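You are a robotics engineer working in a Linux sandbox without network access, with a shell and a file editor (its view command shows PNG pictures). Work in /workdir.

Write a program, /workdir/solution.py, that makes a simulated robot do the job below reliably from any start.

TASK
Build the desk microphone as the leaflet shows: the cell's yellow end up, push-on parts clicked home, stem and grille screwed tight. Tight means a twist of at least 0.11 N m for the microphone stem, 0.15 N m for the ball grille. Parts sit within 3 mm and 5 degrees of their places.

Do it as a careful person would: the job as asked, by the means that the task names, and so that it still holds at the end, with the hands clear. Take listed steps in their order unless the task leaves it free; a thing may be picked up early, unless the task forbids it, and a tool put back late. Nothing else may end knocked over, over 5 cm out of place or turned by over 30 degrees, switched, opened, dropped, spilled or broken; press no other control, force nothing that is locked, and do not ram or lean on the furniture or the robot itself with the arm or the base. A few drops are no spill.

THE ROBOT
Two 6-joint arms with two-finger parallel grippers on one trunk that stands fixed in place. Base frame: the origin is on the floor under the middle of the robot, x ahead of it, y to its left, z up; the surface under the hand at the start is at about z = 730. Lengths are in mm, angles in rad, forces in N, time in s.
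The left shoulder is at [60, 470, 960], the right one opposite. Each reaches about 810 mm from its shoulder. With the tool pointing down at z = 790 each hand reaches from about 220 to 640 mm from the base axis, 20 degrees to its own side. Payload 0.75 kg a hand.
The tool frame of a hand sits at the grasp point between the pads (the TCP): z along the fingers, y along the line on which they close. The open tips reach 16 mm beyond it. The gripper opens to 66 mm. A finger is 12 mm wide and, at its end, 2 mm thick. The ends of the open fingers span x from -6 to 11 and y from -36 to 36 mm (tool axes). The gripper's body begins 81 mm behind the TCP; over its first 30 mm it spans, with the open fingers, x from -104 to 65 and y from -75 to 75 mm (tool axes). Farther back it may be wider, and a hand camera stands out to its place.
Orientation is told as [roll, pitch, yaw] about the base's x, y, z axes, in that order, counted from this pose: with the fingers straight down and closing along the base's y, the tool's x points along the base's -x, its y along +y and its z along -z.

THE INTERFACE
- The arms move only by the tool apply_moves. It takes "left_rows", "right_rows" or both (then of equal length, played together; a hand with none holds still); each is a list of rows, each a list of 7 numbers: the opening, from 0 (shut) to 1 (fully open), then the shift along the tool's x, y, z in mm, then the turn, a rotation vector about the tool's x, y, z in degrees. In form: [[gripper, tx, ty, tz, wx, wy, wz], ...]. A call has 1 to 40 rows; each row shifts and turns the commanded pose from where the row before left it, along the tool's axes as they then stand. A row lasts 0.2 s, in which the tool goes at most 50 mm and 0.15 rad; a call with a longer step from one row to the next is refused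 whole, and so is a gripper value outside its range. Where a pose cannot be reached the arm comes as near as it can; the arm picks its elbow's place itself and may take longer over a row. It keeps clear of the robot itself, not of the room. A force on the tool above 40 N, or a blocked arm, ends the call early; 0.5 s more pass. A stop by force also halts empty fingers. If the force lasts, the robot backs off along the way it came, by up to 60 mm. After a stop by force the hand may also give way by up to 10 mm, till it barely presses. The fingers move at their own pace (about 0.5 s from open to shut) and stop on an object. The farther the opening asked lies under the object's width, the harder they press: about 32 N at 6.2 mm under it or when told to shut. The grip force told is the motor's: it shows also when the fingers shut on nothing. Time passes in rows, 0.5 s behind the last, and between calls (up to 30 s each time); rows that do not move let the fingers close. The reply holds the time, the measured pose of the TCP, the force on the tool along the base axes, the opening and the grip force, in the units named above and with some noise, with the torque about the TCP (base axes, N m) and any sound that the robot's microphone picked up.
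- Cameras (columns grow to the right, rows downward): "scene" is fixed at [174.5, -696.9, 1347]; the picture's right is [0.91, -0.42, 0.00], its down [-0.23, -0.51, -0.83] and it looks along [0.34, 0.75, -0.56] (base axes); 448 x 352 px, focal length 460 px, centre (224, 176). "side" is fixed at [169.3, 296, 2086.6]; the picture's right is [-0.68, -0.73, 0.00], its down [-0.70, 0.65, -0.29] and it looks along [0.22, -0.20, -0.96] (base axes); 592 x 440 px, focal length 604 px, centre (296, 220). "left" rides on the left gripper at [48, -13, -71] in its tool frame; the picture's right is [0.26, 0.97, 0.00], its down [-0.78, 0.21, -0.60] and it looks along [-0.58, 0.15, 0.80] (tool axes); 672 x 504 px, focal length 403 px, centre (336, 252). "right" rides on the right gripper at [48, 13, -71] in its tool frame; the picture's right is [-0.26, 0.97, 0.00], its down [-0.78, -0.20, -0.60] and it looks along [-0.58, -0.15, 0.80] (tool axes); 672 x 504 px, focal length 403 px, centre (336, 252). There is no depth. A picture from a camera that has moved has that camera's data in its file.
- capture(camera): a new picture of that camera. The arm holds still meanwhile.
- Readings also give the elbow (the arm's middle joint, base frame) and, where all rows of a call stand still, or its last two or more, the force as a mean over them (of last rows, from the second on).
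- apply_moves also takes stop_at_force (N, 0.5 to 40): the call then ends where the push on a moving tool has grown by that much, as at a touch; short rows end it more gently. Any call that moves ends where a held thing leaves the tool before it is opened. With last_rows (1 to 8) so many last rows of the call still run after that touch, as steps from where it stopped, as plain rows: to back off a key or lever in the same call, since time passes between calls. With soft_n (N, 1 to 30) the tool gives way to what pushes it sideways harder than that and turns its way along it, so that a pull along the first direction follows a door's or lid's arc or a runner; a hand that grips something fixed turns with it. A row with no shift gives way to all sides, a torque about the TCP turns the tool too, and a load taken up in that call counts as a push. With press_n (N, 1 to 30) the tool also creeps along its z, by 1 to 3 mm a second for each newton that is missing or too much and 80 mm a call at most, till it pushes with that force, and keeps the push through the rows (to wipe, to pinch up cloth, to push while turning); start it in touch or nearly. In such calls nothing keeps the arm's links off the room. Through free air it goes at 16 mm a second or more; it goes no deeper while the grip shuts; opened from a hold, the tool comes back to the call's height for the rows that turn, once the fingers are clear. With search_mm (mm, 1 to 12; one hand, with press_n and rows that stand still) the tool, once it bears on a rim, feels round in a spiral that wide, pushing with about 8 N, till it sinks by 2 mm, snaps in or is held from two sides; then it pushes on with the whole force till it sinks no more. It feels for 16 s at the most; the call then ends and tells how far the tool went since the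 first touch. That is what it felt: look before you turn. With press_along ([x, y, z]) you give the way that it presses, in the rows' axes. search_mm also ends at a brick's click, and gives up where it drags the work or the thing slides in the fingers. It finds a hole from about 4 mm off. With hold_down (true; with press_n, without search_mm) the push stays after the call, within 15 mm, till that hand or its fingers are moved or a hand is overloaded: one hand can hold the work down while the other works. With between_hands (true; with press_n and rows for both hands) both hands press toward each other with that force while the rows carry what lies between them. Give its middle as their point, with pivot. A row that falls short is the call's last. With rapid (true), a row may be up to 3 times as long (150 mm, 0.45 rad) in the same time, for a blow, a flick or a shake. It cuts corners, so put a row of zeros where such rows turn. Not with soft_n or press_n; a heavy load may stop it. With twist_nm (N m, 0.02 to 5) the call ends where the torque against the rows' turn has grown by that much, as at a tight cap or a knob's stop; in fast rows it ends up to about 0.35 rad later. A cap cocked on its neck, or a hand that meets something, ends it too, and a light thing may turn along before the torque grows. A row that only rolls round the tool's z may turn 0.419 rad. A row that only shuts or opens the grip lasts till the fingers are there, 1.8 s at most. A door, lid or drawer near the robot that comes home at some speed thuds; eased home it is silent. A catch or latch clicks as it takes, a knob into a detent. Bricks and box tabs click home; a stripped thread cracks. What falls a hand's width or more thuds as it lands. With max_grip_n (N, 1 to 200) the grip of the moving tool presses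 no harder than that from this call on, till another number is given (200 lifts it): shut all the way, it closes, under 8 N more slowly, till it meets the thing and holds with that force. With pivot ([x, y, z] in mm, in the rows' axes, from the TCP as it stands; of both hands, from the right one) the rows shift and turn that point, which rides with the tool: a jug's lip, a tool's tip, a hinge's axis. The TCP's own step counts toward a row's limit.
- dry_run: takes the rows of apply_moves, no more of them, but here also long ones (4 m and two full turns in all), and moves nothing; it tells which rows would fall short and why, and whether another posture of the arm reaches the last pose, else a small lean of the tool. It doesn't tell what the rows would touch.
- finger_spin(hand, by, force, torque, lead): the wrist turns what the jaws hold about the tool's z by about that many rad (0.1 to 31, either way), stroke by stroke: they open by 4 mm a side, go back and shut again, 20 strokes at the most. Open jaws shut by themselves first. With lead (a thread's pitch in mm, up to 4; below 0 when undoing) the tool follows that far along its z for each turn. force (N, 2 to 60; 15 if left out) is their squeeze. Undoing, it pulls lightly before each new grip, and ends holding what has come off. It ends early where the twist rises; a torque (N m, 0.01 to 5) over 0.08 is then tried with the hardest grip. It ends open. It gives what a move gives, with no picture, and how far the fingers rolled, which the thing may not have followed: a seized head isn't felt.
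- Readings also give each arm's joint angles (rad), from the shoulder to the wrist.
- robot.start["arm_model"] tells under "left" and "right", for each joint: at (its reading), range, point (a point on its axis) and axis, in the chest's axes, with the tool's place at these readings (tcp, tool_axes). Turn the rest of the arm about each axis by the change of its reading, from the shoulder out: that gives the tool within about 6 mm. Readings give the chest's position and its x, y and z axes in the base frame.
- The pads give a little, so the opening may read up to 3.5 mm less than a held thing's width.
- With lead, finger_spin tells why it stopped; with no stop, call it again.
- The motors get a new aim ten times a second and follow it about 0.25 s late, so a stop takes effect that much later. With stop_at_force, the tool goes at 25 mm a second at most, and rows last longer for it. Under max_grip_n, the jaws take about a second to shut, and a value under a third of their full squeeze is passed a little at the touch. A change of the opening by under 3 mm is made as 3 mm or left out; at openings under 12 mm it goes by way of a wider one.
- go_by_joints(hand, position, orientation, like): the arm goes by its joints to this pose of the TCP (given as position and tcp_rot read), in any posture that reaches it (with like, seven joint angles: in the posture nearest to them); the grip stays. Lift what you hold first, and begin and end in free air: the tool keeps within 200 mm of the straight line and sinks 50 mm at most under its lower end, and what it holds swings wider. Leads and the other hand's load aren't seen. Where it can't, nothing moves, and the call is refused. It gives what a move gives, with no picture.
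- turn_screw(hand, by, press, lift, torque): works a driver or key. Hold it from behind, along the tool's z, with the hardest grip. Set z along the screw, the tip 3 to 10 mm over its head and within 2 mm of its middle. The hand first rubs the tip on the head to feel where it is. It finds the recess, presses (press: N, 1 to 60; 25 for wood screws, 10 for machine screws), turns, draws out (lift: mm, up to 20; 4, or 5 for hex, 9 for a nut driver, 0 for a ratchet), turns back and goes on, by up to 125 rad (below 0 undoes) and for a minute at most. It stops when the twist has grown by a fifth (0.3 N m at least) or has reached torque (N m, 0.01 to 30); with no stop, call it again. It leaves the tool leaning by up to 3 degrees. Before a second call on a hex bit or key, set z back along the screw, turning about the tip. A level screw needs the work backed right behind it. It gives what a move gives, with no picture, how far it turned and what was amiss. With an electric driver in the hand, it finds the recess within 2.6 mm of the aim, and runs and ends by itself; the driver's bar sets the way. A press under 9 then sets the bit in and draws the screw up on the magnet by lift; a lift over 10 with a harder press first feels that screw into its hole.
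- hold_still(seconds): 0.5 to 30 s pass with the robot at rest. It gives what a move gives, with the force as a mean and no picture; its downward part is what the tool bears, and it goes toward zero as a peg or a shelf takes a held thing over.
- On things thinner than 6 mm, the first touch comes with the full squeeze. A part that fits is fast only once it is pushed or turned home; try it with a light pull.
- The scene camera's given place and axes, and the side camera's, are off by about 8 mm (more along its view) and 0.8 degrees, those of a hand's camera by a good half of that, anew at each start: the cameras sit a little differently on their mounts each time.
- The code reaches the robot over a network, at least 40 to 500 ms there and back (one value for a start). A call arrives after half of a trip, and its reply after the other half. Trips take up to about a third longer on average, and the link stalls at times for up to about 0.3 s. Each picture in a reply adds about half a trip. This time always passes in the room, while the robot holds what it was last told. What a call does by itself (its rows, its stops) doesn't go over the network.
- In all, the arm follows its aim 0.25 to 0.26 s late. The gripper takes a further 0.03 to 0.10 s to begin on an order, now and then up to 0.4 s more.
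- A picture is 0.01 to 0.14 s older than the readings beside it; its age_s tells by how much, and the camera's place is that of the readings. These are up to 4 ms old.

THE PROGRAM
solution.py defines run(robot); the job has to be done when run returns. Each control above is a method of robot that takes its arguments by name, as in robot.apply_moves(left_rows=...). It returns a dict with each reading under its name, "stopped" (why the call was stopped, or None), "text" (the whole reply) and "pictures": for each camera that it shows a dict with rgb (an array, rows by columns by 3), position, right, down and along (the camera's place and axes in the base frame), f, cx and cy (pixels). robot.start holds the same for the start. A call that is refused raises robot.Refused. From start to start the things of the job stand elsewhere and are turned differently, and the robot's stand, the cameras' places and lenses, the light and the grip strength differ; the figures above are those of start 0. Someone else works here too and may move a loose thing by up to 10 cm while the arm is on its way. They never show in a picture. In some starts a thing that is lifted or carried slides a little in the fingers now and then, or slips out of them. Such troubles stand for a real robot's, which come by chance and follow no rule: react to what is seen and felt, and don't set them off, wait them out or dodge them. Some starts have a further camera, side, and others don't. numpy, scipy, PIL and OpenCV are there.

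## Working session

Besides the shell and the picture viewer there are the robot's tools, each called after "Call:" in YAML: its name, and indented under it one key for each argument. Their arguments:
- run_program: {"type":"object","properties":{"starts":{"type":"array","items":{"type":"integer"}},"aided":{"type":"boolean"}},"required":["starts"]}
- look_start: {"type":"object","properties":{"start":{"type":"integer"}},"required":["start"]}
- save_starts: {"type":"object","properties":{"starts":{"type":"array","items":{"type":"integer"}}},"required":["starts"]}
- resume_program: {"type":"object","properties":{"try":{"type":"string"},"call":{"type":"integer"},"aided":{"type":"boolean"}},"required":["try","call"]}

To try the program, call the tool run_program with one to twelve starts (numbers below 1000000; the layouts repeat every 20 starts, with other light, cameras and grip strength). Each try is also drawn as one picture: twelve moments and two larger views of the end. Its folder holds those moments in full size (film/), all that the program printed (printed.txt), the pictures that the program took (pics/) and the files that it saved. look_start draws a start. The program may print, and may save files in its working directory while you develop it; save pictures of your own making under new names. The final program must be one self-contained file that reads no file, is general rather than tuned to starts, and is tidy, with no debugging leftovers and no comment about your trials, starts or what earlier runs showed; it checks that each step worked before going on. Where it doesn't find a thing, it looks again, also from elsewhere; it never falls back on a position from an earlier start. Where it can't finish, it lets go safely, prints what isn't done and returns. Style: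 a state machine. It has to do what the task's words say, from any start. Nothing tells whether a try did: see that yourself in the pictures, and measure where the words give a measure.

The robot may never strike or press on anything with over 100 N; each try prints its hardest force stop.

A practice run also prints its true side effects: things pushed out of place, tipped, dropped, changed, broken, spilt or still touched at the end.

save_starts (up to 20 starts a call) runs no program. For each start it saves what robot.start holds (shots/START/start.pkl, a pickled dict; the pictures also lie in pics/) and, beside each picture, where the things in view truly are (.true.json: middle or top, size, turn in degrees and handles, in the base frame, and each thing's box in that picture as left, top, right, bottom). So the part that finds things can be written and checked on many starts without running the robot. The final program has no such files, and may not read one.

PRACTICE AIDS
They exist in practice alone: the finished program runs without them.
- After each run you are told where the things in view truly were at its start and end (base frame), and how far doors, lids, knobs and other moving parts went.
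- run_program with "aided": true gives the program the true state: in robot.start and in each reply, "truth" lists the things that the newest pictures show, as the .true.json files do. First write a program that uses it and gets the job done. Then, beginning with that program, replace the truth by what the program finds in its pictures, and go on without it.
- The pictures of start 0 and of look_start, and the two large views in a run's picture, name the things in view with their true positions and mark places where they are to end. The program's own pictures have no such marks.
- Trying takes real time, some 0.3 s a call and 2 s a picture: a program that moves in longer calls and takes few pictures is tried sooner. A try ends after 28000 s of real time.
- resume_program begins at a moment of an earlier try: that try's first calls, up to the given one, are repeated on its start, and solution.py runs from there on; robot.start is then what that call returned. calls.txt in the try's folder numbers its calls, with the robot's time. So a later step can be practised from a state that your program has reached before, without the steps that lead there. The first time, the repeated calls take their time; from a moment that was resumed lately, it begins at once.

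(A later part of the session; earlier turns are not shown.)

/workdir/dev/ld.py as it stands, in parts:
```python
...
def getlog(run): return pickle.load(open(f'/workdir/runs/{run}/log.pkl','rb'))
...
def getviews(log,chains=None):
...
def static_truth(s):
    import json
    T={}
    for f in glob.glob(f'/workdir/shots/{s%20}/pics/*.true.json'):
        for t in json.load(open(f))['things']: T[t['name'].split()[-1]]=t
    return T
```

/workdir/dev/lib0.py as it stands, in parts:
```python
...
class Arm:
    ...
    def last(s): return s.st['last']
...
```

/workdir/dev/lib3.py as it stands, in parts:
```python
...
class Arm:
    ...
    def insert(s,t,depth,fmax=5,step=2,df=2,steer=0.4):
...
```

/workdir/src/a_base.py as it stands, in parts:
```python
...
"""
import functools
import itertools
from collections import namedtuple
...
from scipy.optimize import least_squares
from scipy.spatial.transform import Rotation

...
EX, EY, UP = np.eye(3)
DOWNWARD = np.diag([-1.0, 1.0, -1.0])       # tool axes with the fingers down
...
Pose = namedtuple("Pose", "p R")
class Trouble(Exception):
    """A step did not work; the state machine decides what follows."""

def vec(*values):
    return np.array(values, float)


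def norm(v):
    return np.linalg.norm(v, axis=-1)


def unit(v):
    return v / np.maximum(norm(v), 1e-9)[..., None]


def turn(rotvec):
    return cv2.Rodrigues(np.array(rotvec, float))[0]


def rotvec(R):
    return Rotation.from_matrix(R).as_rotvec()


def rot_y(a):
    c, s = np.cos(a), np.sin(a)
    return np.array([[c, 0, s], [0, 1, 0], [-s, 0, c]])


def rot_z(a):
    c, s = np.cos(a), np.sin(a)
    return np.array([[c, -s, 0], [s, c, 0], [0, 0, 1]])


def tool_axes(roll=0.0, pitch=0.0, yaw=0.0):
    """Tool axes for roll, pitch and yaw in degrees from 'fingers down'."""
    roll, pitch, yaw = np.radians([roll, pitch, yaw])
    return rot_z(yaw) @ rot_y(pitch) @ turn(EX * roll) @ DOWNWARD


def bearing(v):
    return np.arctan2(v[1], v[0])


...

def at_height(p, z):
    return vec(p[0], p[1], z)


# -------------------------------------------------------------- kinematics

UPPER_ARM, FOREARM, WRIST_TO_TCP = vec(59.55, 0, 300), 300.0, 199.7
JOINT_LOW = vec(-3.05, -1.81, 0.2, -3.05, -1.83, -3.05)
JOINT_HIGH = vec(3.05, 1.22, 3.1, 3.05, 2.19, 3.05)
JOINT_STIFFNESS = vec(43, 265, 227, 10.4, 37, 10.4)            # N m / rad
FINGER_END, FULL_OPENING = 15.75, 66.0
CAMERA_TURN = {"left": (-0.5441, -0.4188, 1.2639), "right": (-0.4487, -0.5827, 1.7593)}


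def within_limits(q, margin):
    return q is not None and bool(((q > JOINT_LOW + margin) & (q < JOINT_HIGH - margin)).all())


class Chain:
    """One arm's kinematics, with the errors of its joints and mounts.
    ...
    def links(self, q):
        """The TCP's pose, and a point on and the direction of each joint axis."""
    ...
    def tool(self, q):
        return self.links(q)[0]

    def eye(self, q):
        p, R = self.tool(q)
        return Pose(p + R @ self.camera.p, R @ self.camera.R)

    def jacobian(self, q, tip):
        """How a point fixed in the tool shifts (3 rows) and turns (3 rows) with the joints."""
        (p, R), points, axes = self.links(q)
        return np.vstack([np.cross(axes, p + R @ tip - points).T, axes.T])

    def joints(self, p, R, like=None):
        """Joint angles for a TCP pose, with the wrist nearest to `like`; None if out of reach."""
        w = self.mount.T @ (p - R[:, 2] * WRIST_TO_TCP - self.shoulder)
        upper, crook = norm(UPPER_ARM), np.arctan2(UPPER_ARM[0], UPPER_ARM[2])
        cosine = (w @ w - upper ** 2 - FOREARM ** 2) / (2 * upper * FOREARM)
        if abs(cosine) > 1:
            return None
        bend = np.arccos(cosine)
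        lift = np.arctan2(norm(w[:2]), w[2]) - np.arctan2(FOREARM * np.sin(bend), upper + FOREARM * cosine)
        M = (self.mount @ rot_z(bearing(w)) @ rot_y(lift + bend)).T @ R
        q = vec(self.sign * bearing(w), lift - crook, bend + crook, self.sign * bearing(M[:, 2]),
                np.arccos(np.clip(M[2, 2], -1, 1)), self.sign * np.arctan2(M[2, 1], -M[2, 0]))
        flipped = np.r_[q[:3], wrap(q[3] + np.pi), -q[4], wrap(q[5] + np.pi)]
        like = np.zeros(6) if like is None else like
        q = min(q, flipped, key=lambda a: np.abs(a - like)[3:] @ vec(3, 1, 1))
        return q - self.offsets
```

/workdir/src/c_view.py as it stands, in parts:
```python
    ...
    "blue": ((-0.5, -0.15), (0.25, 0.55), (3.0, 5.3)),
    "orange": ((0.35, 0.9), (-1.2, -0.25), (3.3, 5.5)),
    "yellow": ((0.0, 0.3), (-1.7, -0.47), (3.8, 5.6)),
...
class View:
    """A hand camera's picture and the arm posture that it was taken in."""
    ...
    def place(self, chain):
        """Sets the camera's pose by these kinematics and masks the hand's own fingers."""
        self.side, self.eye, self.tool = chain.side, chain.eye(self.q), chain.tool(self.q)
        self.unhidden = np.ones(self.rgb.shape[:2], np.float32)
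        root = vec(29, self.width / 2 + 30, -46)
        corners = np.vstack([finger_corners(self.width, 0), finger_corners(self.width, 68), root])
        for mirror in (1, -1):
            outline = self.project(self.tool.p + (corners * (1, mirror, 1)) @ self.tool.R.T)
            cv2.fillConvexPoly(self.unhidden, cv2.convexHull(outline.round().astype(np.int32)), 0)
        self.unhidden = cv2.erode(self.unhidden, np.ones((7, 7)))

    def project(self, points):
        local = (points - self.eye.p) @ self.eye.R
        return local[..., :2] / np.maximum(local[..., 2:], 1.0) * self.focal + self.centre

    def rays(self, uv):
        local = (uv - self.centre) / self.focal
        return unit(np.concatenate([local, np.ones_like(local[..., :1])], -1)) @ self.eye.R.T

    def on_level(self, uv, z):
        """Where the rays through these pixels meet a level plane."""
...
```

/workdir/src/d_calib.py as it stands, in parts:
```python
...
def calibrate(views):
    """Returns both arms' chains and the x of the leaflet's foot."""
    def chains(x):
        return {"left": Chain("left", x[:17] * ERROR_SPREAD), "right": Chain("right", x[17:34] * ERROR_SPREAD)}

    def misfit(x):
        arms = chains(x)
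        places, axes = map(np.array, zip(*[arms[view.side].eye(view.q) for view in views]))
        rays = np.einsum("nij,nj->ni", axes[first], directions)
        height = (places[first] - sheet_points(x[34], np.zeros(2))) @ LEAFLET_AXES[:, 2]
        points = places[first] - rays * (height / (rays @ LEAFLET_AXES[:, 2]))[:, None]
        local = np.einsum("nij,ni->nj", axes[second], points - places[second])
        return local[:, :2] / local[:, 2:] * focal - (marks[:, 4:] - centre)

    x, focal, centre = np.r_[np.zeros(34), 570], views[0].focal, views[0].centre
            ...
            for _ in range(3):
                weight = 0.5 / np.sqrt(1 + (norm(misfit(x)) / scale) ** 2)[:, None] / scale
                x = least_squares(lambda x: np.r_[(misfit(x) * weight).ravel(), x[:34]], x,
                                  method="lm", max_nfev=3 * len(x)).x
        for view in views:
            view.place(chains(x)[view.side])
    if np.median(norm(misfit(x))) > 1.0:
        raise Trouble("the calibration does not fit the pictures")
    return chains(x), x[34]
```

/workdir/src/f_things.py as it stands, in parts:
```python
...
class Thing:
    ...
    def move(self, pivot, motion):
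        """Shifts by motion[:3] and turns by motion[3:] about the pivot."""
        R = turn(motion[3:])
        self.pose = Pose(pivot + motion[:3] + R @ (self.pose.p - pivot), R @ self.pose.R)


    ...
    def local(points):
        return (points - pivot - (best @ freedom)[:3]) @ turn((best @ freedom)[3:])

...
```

```bash
cd /workdir; cp -r src dev/src_ctx1; python - <<'EOF'
import re
p='src/a_base.py'; s=open(p).read()
old=s[s.index('    def joints(self, p, R, like=None):'):]
new='''    def joints(self, p, R):
        """Joint angles for a TCP pose; None if it is out of reach."""
        w = self.mount.T @ (p - R[:, 2] * WRIST_TO_TCP - self.shoulder)
        upper, crook = norm(UPPER_ARM), np.arctan2(UPPER_ARM[0], UPPER_ARM[2])
        cosine = (w @ w - upper ** 2 - FOREARM ** 2) / (2 * upper * FOREARM)
        if abs(cosine) > 1:
            return None
        bend = np.arccos(cosine)
        lift = np.arctan2(norm(w[:2]), w[2]) - np.arctan2(FOREARM * np.sin(bend), upper + FOREARM * cosine)
        M = (self.mount @ rot_z(bearing(w)) @ rot_y(lift + bend)).T @ R
        return vec(self.sign * bearing(w), lift - crook, bend + crook, self.sign * bearing(M[:, 2]),
                   np.arccos(np.clip(M[2, 2], -1, 1)), self.sign * np.arctan2(M[2, 1], -M[2, 0])) - self.offsets
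'''
s=s.replace(old,new)
s=s.replace('''import functools
''','''import copy
import functools
''').replace('''from scipy.spatial.transform''','''from scipy.spatial import ConvexHull, cKDTree
from scipy.spatial.transform''')
s=s.replace('''def vec(*values):''','''class Stopped(Trouble):
    """The robot ended a move early."""


def vec(*values):''')
s=s.replace('''def at_height(p, z):
    return vec(p[0], p[1], z)
''','''def at_height(p, z):
    return vec(p[0], p[1], z)


def swing(a, b):
    """The least turn that takes direction a to direction b."""
    axis = np.cross(a, b)
    return turn(unit(axis) * np.arctan2(norm(axis), a @ b))


def placed(frame, pose):
    """A pose that is given in a frame's axes, in the axes of the frame's parent."""
    return Pose(frame.p + frame.R @ pose.p, frame.R @ pose.R)


def relative(frame, pose):
    return Pose((pose.p - frame.p) @ frame.R, frame.R.T @ pose.R)
''')
s=s.replace('''        p, R = self.tool(q)
        return Pose(p + R @ self.camera.p, R @ self.camera.R)
''','''        return placed(self.tool(q), self.camera)
''')
open(p,'w').write(s)
EOF
cat > src/b_arm.py <<'EOF'


# ------------------------------------------------------------------ motion

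class Link:
    """The robot, with its newest readings and what it has heard."""

    def __init__(self, robot):
        self.robot, self.readings, self.heard = robot, robot.start, ""

    def call(self, control, **arguments):
        try:
            reply = getattr(self.robot, control)(**arguments)
        except self.robot.Refused as refusal:
            raise Trouble(f"{control} was refused: {refusal}")
        if "left_position" in reply:
            self.readings = reply
        self.heard += str(reply.get("heard") or "")
        return reply


class Arm:
    """One arm, steered in joint space against the sag and friction of its joints.

    `tip` is the point, fixed in the tool, that the moves place; `aim` holds the
    joint angles last commanded and `goal` the pose that they were meant to give.
    `held` is the thing in the fingers, with its pose in the tool's axes.
    """

    def __init__(self, link, side):
        self.link, self.side, self.held = link, side, None
        self.read = self.chain = Chain(side)
        self.tip, self.trim, self.gain = np.zeros(3), np.zeros(6), np.ones(3)
        self.opening = min(self.width, FULL_OPENING)
        self.aim, self.goal, self.aim_known = self.q, self.pose, False

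    def reading(self, name):
        return np.array(self.link.readings[f"{self.side}_{name}"], float)

    @property
    def width(self):
        return float(self.reading("width"))

    @property
    def q(self):
        """The joint readings, sharpened by the finer reading of the TCP's pose."""
        q = np.delete(self.reading("joint angles"), 2)
        p, R = self.read.tool(q)
        axes = tool_axes(*np.degrees(self.reading("tcp_rot")))
        weight = 1 / np.repeat([50, 0.6], 3)
        A = np.vstack([self.read.jacobian(q, np.zeros(3)) * weight[:, None], np.eye(6)])
        b = np.r_[np.r_[self.reading("position") - p, rotvec(axes @ R.T)] * weight, np.zeros(6)]
        return q + np.linalg.lstsq(A, b, rcond=None)[0]

    @property
    def pose(self):
        """Where the tip truly is, and the tool's true axes."""
        return self.tip_pose(self.q)

    def tip_pose(self, q):
        p, R = self.chain.tool(q)
        return Pose(p + R @ self.tip, R)

    def use_tip(self, tip):
        self.goal, self.tip = Pose(self.goal.p + self.goal.R @ (tip - self.tip), self.goal.R), tip

    def joints(self, p, R):
        q = self.chain.joints(p - R @ self.tip, R)
        if not within_limits(q, 0.03):
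            raise Trouble(f"the {self.side} arm cannot reach that far")
        return q

    def compensate(self, q, motion):
        """The command that brings the joints to q when they arrive with this motion."""
        tool, (shoulder, _, elbow, wrist, *_), axes = self.read.links(q)
        hand = wrist + tool.R[:, 2] * 75
        masses = ((0.8, shoulder + 0.65 * (elbow - shoulder)), (1.1, (elbow + wrist) / 2), (1.1, hand))
        loads = [9.81e-3 * axes[1] @ np.cross(UP, sum(m * (c - pivot) for m, c in borne))
                 for pivot, borne in ((shoulder, masses), (elbow, masses[1:]))]
        sag = vec(0, 2.1 * loads[0], 2.3 * loads[1], 0, 0, 0)
        friction = vec(5, 4 + loads[0], 6.5, 2.5, 2, 4.3)
        return q + 1e-3 * (friction * np.clip(motion / 0.003, -1, 1) - sag) + self.trim

    def play(self, steps, **options):
        """Plays shifts and turns (in degrees) along the tool's axes."""
        rows = np.c_[np.full(len(steps), self.opening / FULL_OPENING), steps].tolist()
        for i in range(0, len(rows), 40):
            reply = self.link.call("apply_moves", **{self.side + "_rows": rows[i:i + 40]}, **options)
            if reply["stopped"]:
                self.aim, self.goal, self.trim, self.aim_known = self.q, self.pose, np.zeros(6), False
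                raise Stopped(f"the {self.side} arm was stopped: {reply['stopped']}")

    def send(self, stops, pace=35.0, rest=0):
        """Commands straight lines in joint space, at most `pace` mm a row, then `rest` still rows."""
        path = [self.aim]
        for a, b in zip([self.aim, *stops], stops):
            poses = [self.read.tool(q) for q in np.linspace(a, b, 9)]
            rows = 8 * max(max(norm(u.p - v.p) / pace, norm(rotvec(u.R.T @ v.R)) / 0.12)
                           for u, v in zip(poses, poses[1:]))
            path += list(np.linspace(a, b, int(rows) + 2)[1:])
        poses = [self.read.tool(q) for q in path]
        steps = [relative(a, b) for a, b in zip(poses, poses[1:])]
        self.play([[*p, *np.degrees(rotvec(R))] for p, R in steps] + [[0] * 6] * rest)
        self.aim = path[-1]

    def synchronise(self):
        """Makes the robot's commanded pose equal to `aim` again, as it is not after a stop."""
        q = self.compensate(self.q, 0)
        p, R = self.read.tool(q)
        try:
            reply = self.link.call("go_by_joints", hand=self.side, position=p.tolist(),
                                   orientation=Rotation.from_matrix(R @ DOWNWARD).as_euler("xyz").tolist(),
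                                   like=np.insert(q, 2, 0).tolist())
        except Trouble:
            return
        self.aim, self.aim_known = q, not reply["stopped"]

    def sweep(self, stops):
        """Goes through free air by these joint vectors, and comes to rest at the last."""
        self.trim = np.zeros(6)
        if not self.aim_known:
            self.synchronise()
        motions = np.diff([self.q, *stops], axis=0) / 5
        self.goal = self.tip_pose(stops[-1])
        self.send([self.compensate(q, motion) for q, motion in zip(stops, motions)], rest=2)
        if np.abs(self.q - stops[-1]).max() > 0.1:
            self.aim_known = False
            raise Trouble(f"the {self.side} arm did not get where it was sent")

    def glide(self, p, pace=15.0):
        """Moves the tip on a straight line, keeping the tool's axes."""
        start, R = self.goal
        path = [self.joints(point, R) for point in np.linspace(start, p, int(norm(p - start) / pace) + 2)]
        self.goal = Pose(p, R)
        self.send([self.compensate(b, b - a) for a, b in zip(path, path[1:])])

    def steer(self, p, gain):
        """Bends the wrist, whose joints stick least, so that the tip comes over p."""
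        J = self.chain.jacobian(self.q, self.tip)[:2, 3:5]
        change = gain * np.linalg.solve(J.T @ J + 40 ** 2 * np.eye(2), J.T @ (p - self.pose.p)[:2])
        self.trim[3:5] = np.clip(self.trim[3:5] + change, -0.1, 0.1)

    def advance(self, p):
        """Moves the tip to p, and trims the joints that trail for the next move."""
        self.glide(p)
        self.trim += 0.6 * np.clip(self.joints(*self.goal) - self.q, -0.02, 0.02)

    def lower(self, p, tolerance=0.7):
        """Brings the tip straight down onto p; returns how far above p it has come to rest."""
        owed, height = 0.0, self.pose.p[2] - p[2]
        for count in range(24):
            step = np.clip(0.45 * height, min(2.5, height), max(7, height - 25)) if height > 0.5 else 0
            if height - step > 12:
                self.advance(at_height(p, self.goal.p[2] - step))
            else:
                self.glide(at_height(p, self.goal.p[2] - step))
            miss = self.pose.p - p
            owed, height = max(0, owed + step - height + miss[2]), miss[2]
            if owed > 10 or height < 0.5 and (norm(miss[:2]) < tolerance or count > 16):
                break
            if height < 12:
                self.steer(p, 0.7)
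        return height

    def bear(self, p, force):
        """Commands the tip to p, on its way down, with a downward push on top of that."""
        self.goal = Pose(p, self.goal.R)
        q = self.joints(*self.goal)
        deflection = 1e-3 * force * self.chain.jacobian(self.q, self.tip)[2] / JOINT_STIFFNESS
        self.send([self.compensate(q, q - self.joints(p + 3 * UP, self.goal.R)) - deflection])

    def push(self, p, most):
        """Goes down to p, or till a sound, with up to `most` N; returns how far above p it ends."""
        force, lead, self.link.heard = 0.0, self.goal.p[2] - self.pose.p[2], ""
        for _ in range(80):
            z = self.pose.p[2]
            if z < p[2] + 0.3 or self.link.heard:
                break
            self.bear(at_height(p, z + lead - 2), force)
            self.steer(p, 0.4)
            if z - self.pose.p[2] > 1.2:
                force = max(0, force - 4)
            elif force < most:
                force += 2
            else:
                break
        return self.pose.p[2] - p[2]

    def relax(self):
        """Commands the posture that the arm has, so that it presses on nothing."""
        self.goal, self.trim = self.pose, np.zeros(6)
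        self.send([self.compensate(self.q, 0)], pace=10)

    def roll(self, angle, feed=0.0, pace=0.2):
        """Turns the tool clockwise about its z, and feeds it along that by some mm."""
        rows = int(abs(angle) / pace) + 1
        self.play([[0, 0, feed / rows, 0, 0, np.degrees(angle / rows)]] * rows)
        step = Pose(UP * feed, rot_z(angle))
        self.aim, self.goal = self.read.joints(*placed(self.read.tool(self.aim), step)), placed(self.goal, step)

    def set_opening(self, opening, squeeze=200):
        self.opening = float(np.clip(opening, 0, FULL_OPENING))
        self.play([[0] * 6], max_grip_n=squeeze)

    def look(self):
        picture = self.link.call("capture", camera=self.side)["pictures"][self.side]
        R = np.array([picture[k] for k in ("right", "down", "along")]).T @ self.read.camera.R.T
        q = self.read.joints(picture["position"] - R @ self.read.camera.p, R)
        if q is None or np.abs(q - self.q).max() > 0.02:
            q = self.q
        return View(picture, self.chain, q, self.width, self.gain)
EOF
python - <<'EOF'
p='/workdir/src/c_view.py'; s=open(p).read()
s=s.replace('"orange": ((0.35, 0.9)','"orange": ((0.28, 0.9)')
s=s.replace('''        for mirror in (1, -1):
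            outline = self.project(self.tool.p + (corners * (1, mirror, 1)) @ self.tool.R.T)
            cv2.fillConvexPoly(self.unhidden, cv2.convexHull(outline.round().astype(np.int32)), 0)
        self.unhidden = cv2.erode(self.unhidden, np.ones((7, 7)))
''','''        for mirror in (1, -1):
            self.cover(corners * (1, mirror, 1))

    def cover(self, points):
        """Masks the hull of these points (tool axes)."""
        outline = cv2.convexHull(self.project(self.tool.p + points @ self.tool.R.T).round().astype(np.int32))
        self.unhidden = cv2.polylines(cv2.fillConvexPoly(self.unhidden.copy(), outline, 0), [outline], True, 0, 7)

    def from_tool(self):
        """This view with the tool's axes in place of the base's."""
        view = copy.copy(self)
        view.eye, view.tool = relative(self.tool, self.eye), Pose(np.zeros(3), np.eye(3))
        return view
''')
open(p,'w').write(s)
p='/workdir/src/d_calib.py'; s=open(p).read()
s=s.replace('''"""Returns both arms' chains and the x of the leaflet's foot."""''','''"""Returns both arms' chains and the middle of the leaflet's foot."""''')
s=s.replace('''    def misfit(x):
        arms = chains(x)
''','''    def trace(x):
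        """Each mark's place on the leaflet by its first view, and its error in the second."""
        arms = chains(x)
''')
s=s.replace('''        return local[:, :2] / local[:, 2:] * focal - (marks[:, 4:] - centre)
''','''        return points, local[:, :2] / local[:, 2:] * focal - (marks[:, 4:] - centre)

    def misfit(x):
        return trace(x)[1]
''')
s=s.replace('''    return chains(x), x[34]''','''    return chains(x), vec(x[34], np.percentile(trace(x)[0][norm(misfit(x)) < 1, 1], [0.5, 99.5]).mean())''')
open(p,'w').write(s)
EOF
cat > dev/t.py <<'EOF'
from ld import *
for s in range(0,10):
    vs=getviews(getlog(f'024_start{s}')); cal=[v for side in ('left','right') for v in [v for v in vs if v.side==side][:8]]
    t=time.time(); ch,leaf=calibrate(cal); T=static_truth(s)
    print(s,leaf-np.array(T['base']['centre'][:2]),round(time.time()-t,1))
EOF
cd dev; python t.py
```

```text
0 [119.69  -1.62] 7.1
1 [122.16  16.76] 7.9
2 [124.96   5.51] 8.1
3 [117.59   2.91] 7.7
4 [125.39  11.89] 7.0
5 [123.14  -2.92] 7.4
6 [125.22  -4.69] 7.6
7 [128.03  -0.66] 8.0
8 [125.7    1.15] 8.2
9 [128.84   5.04] 7.4
```

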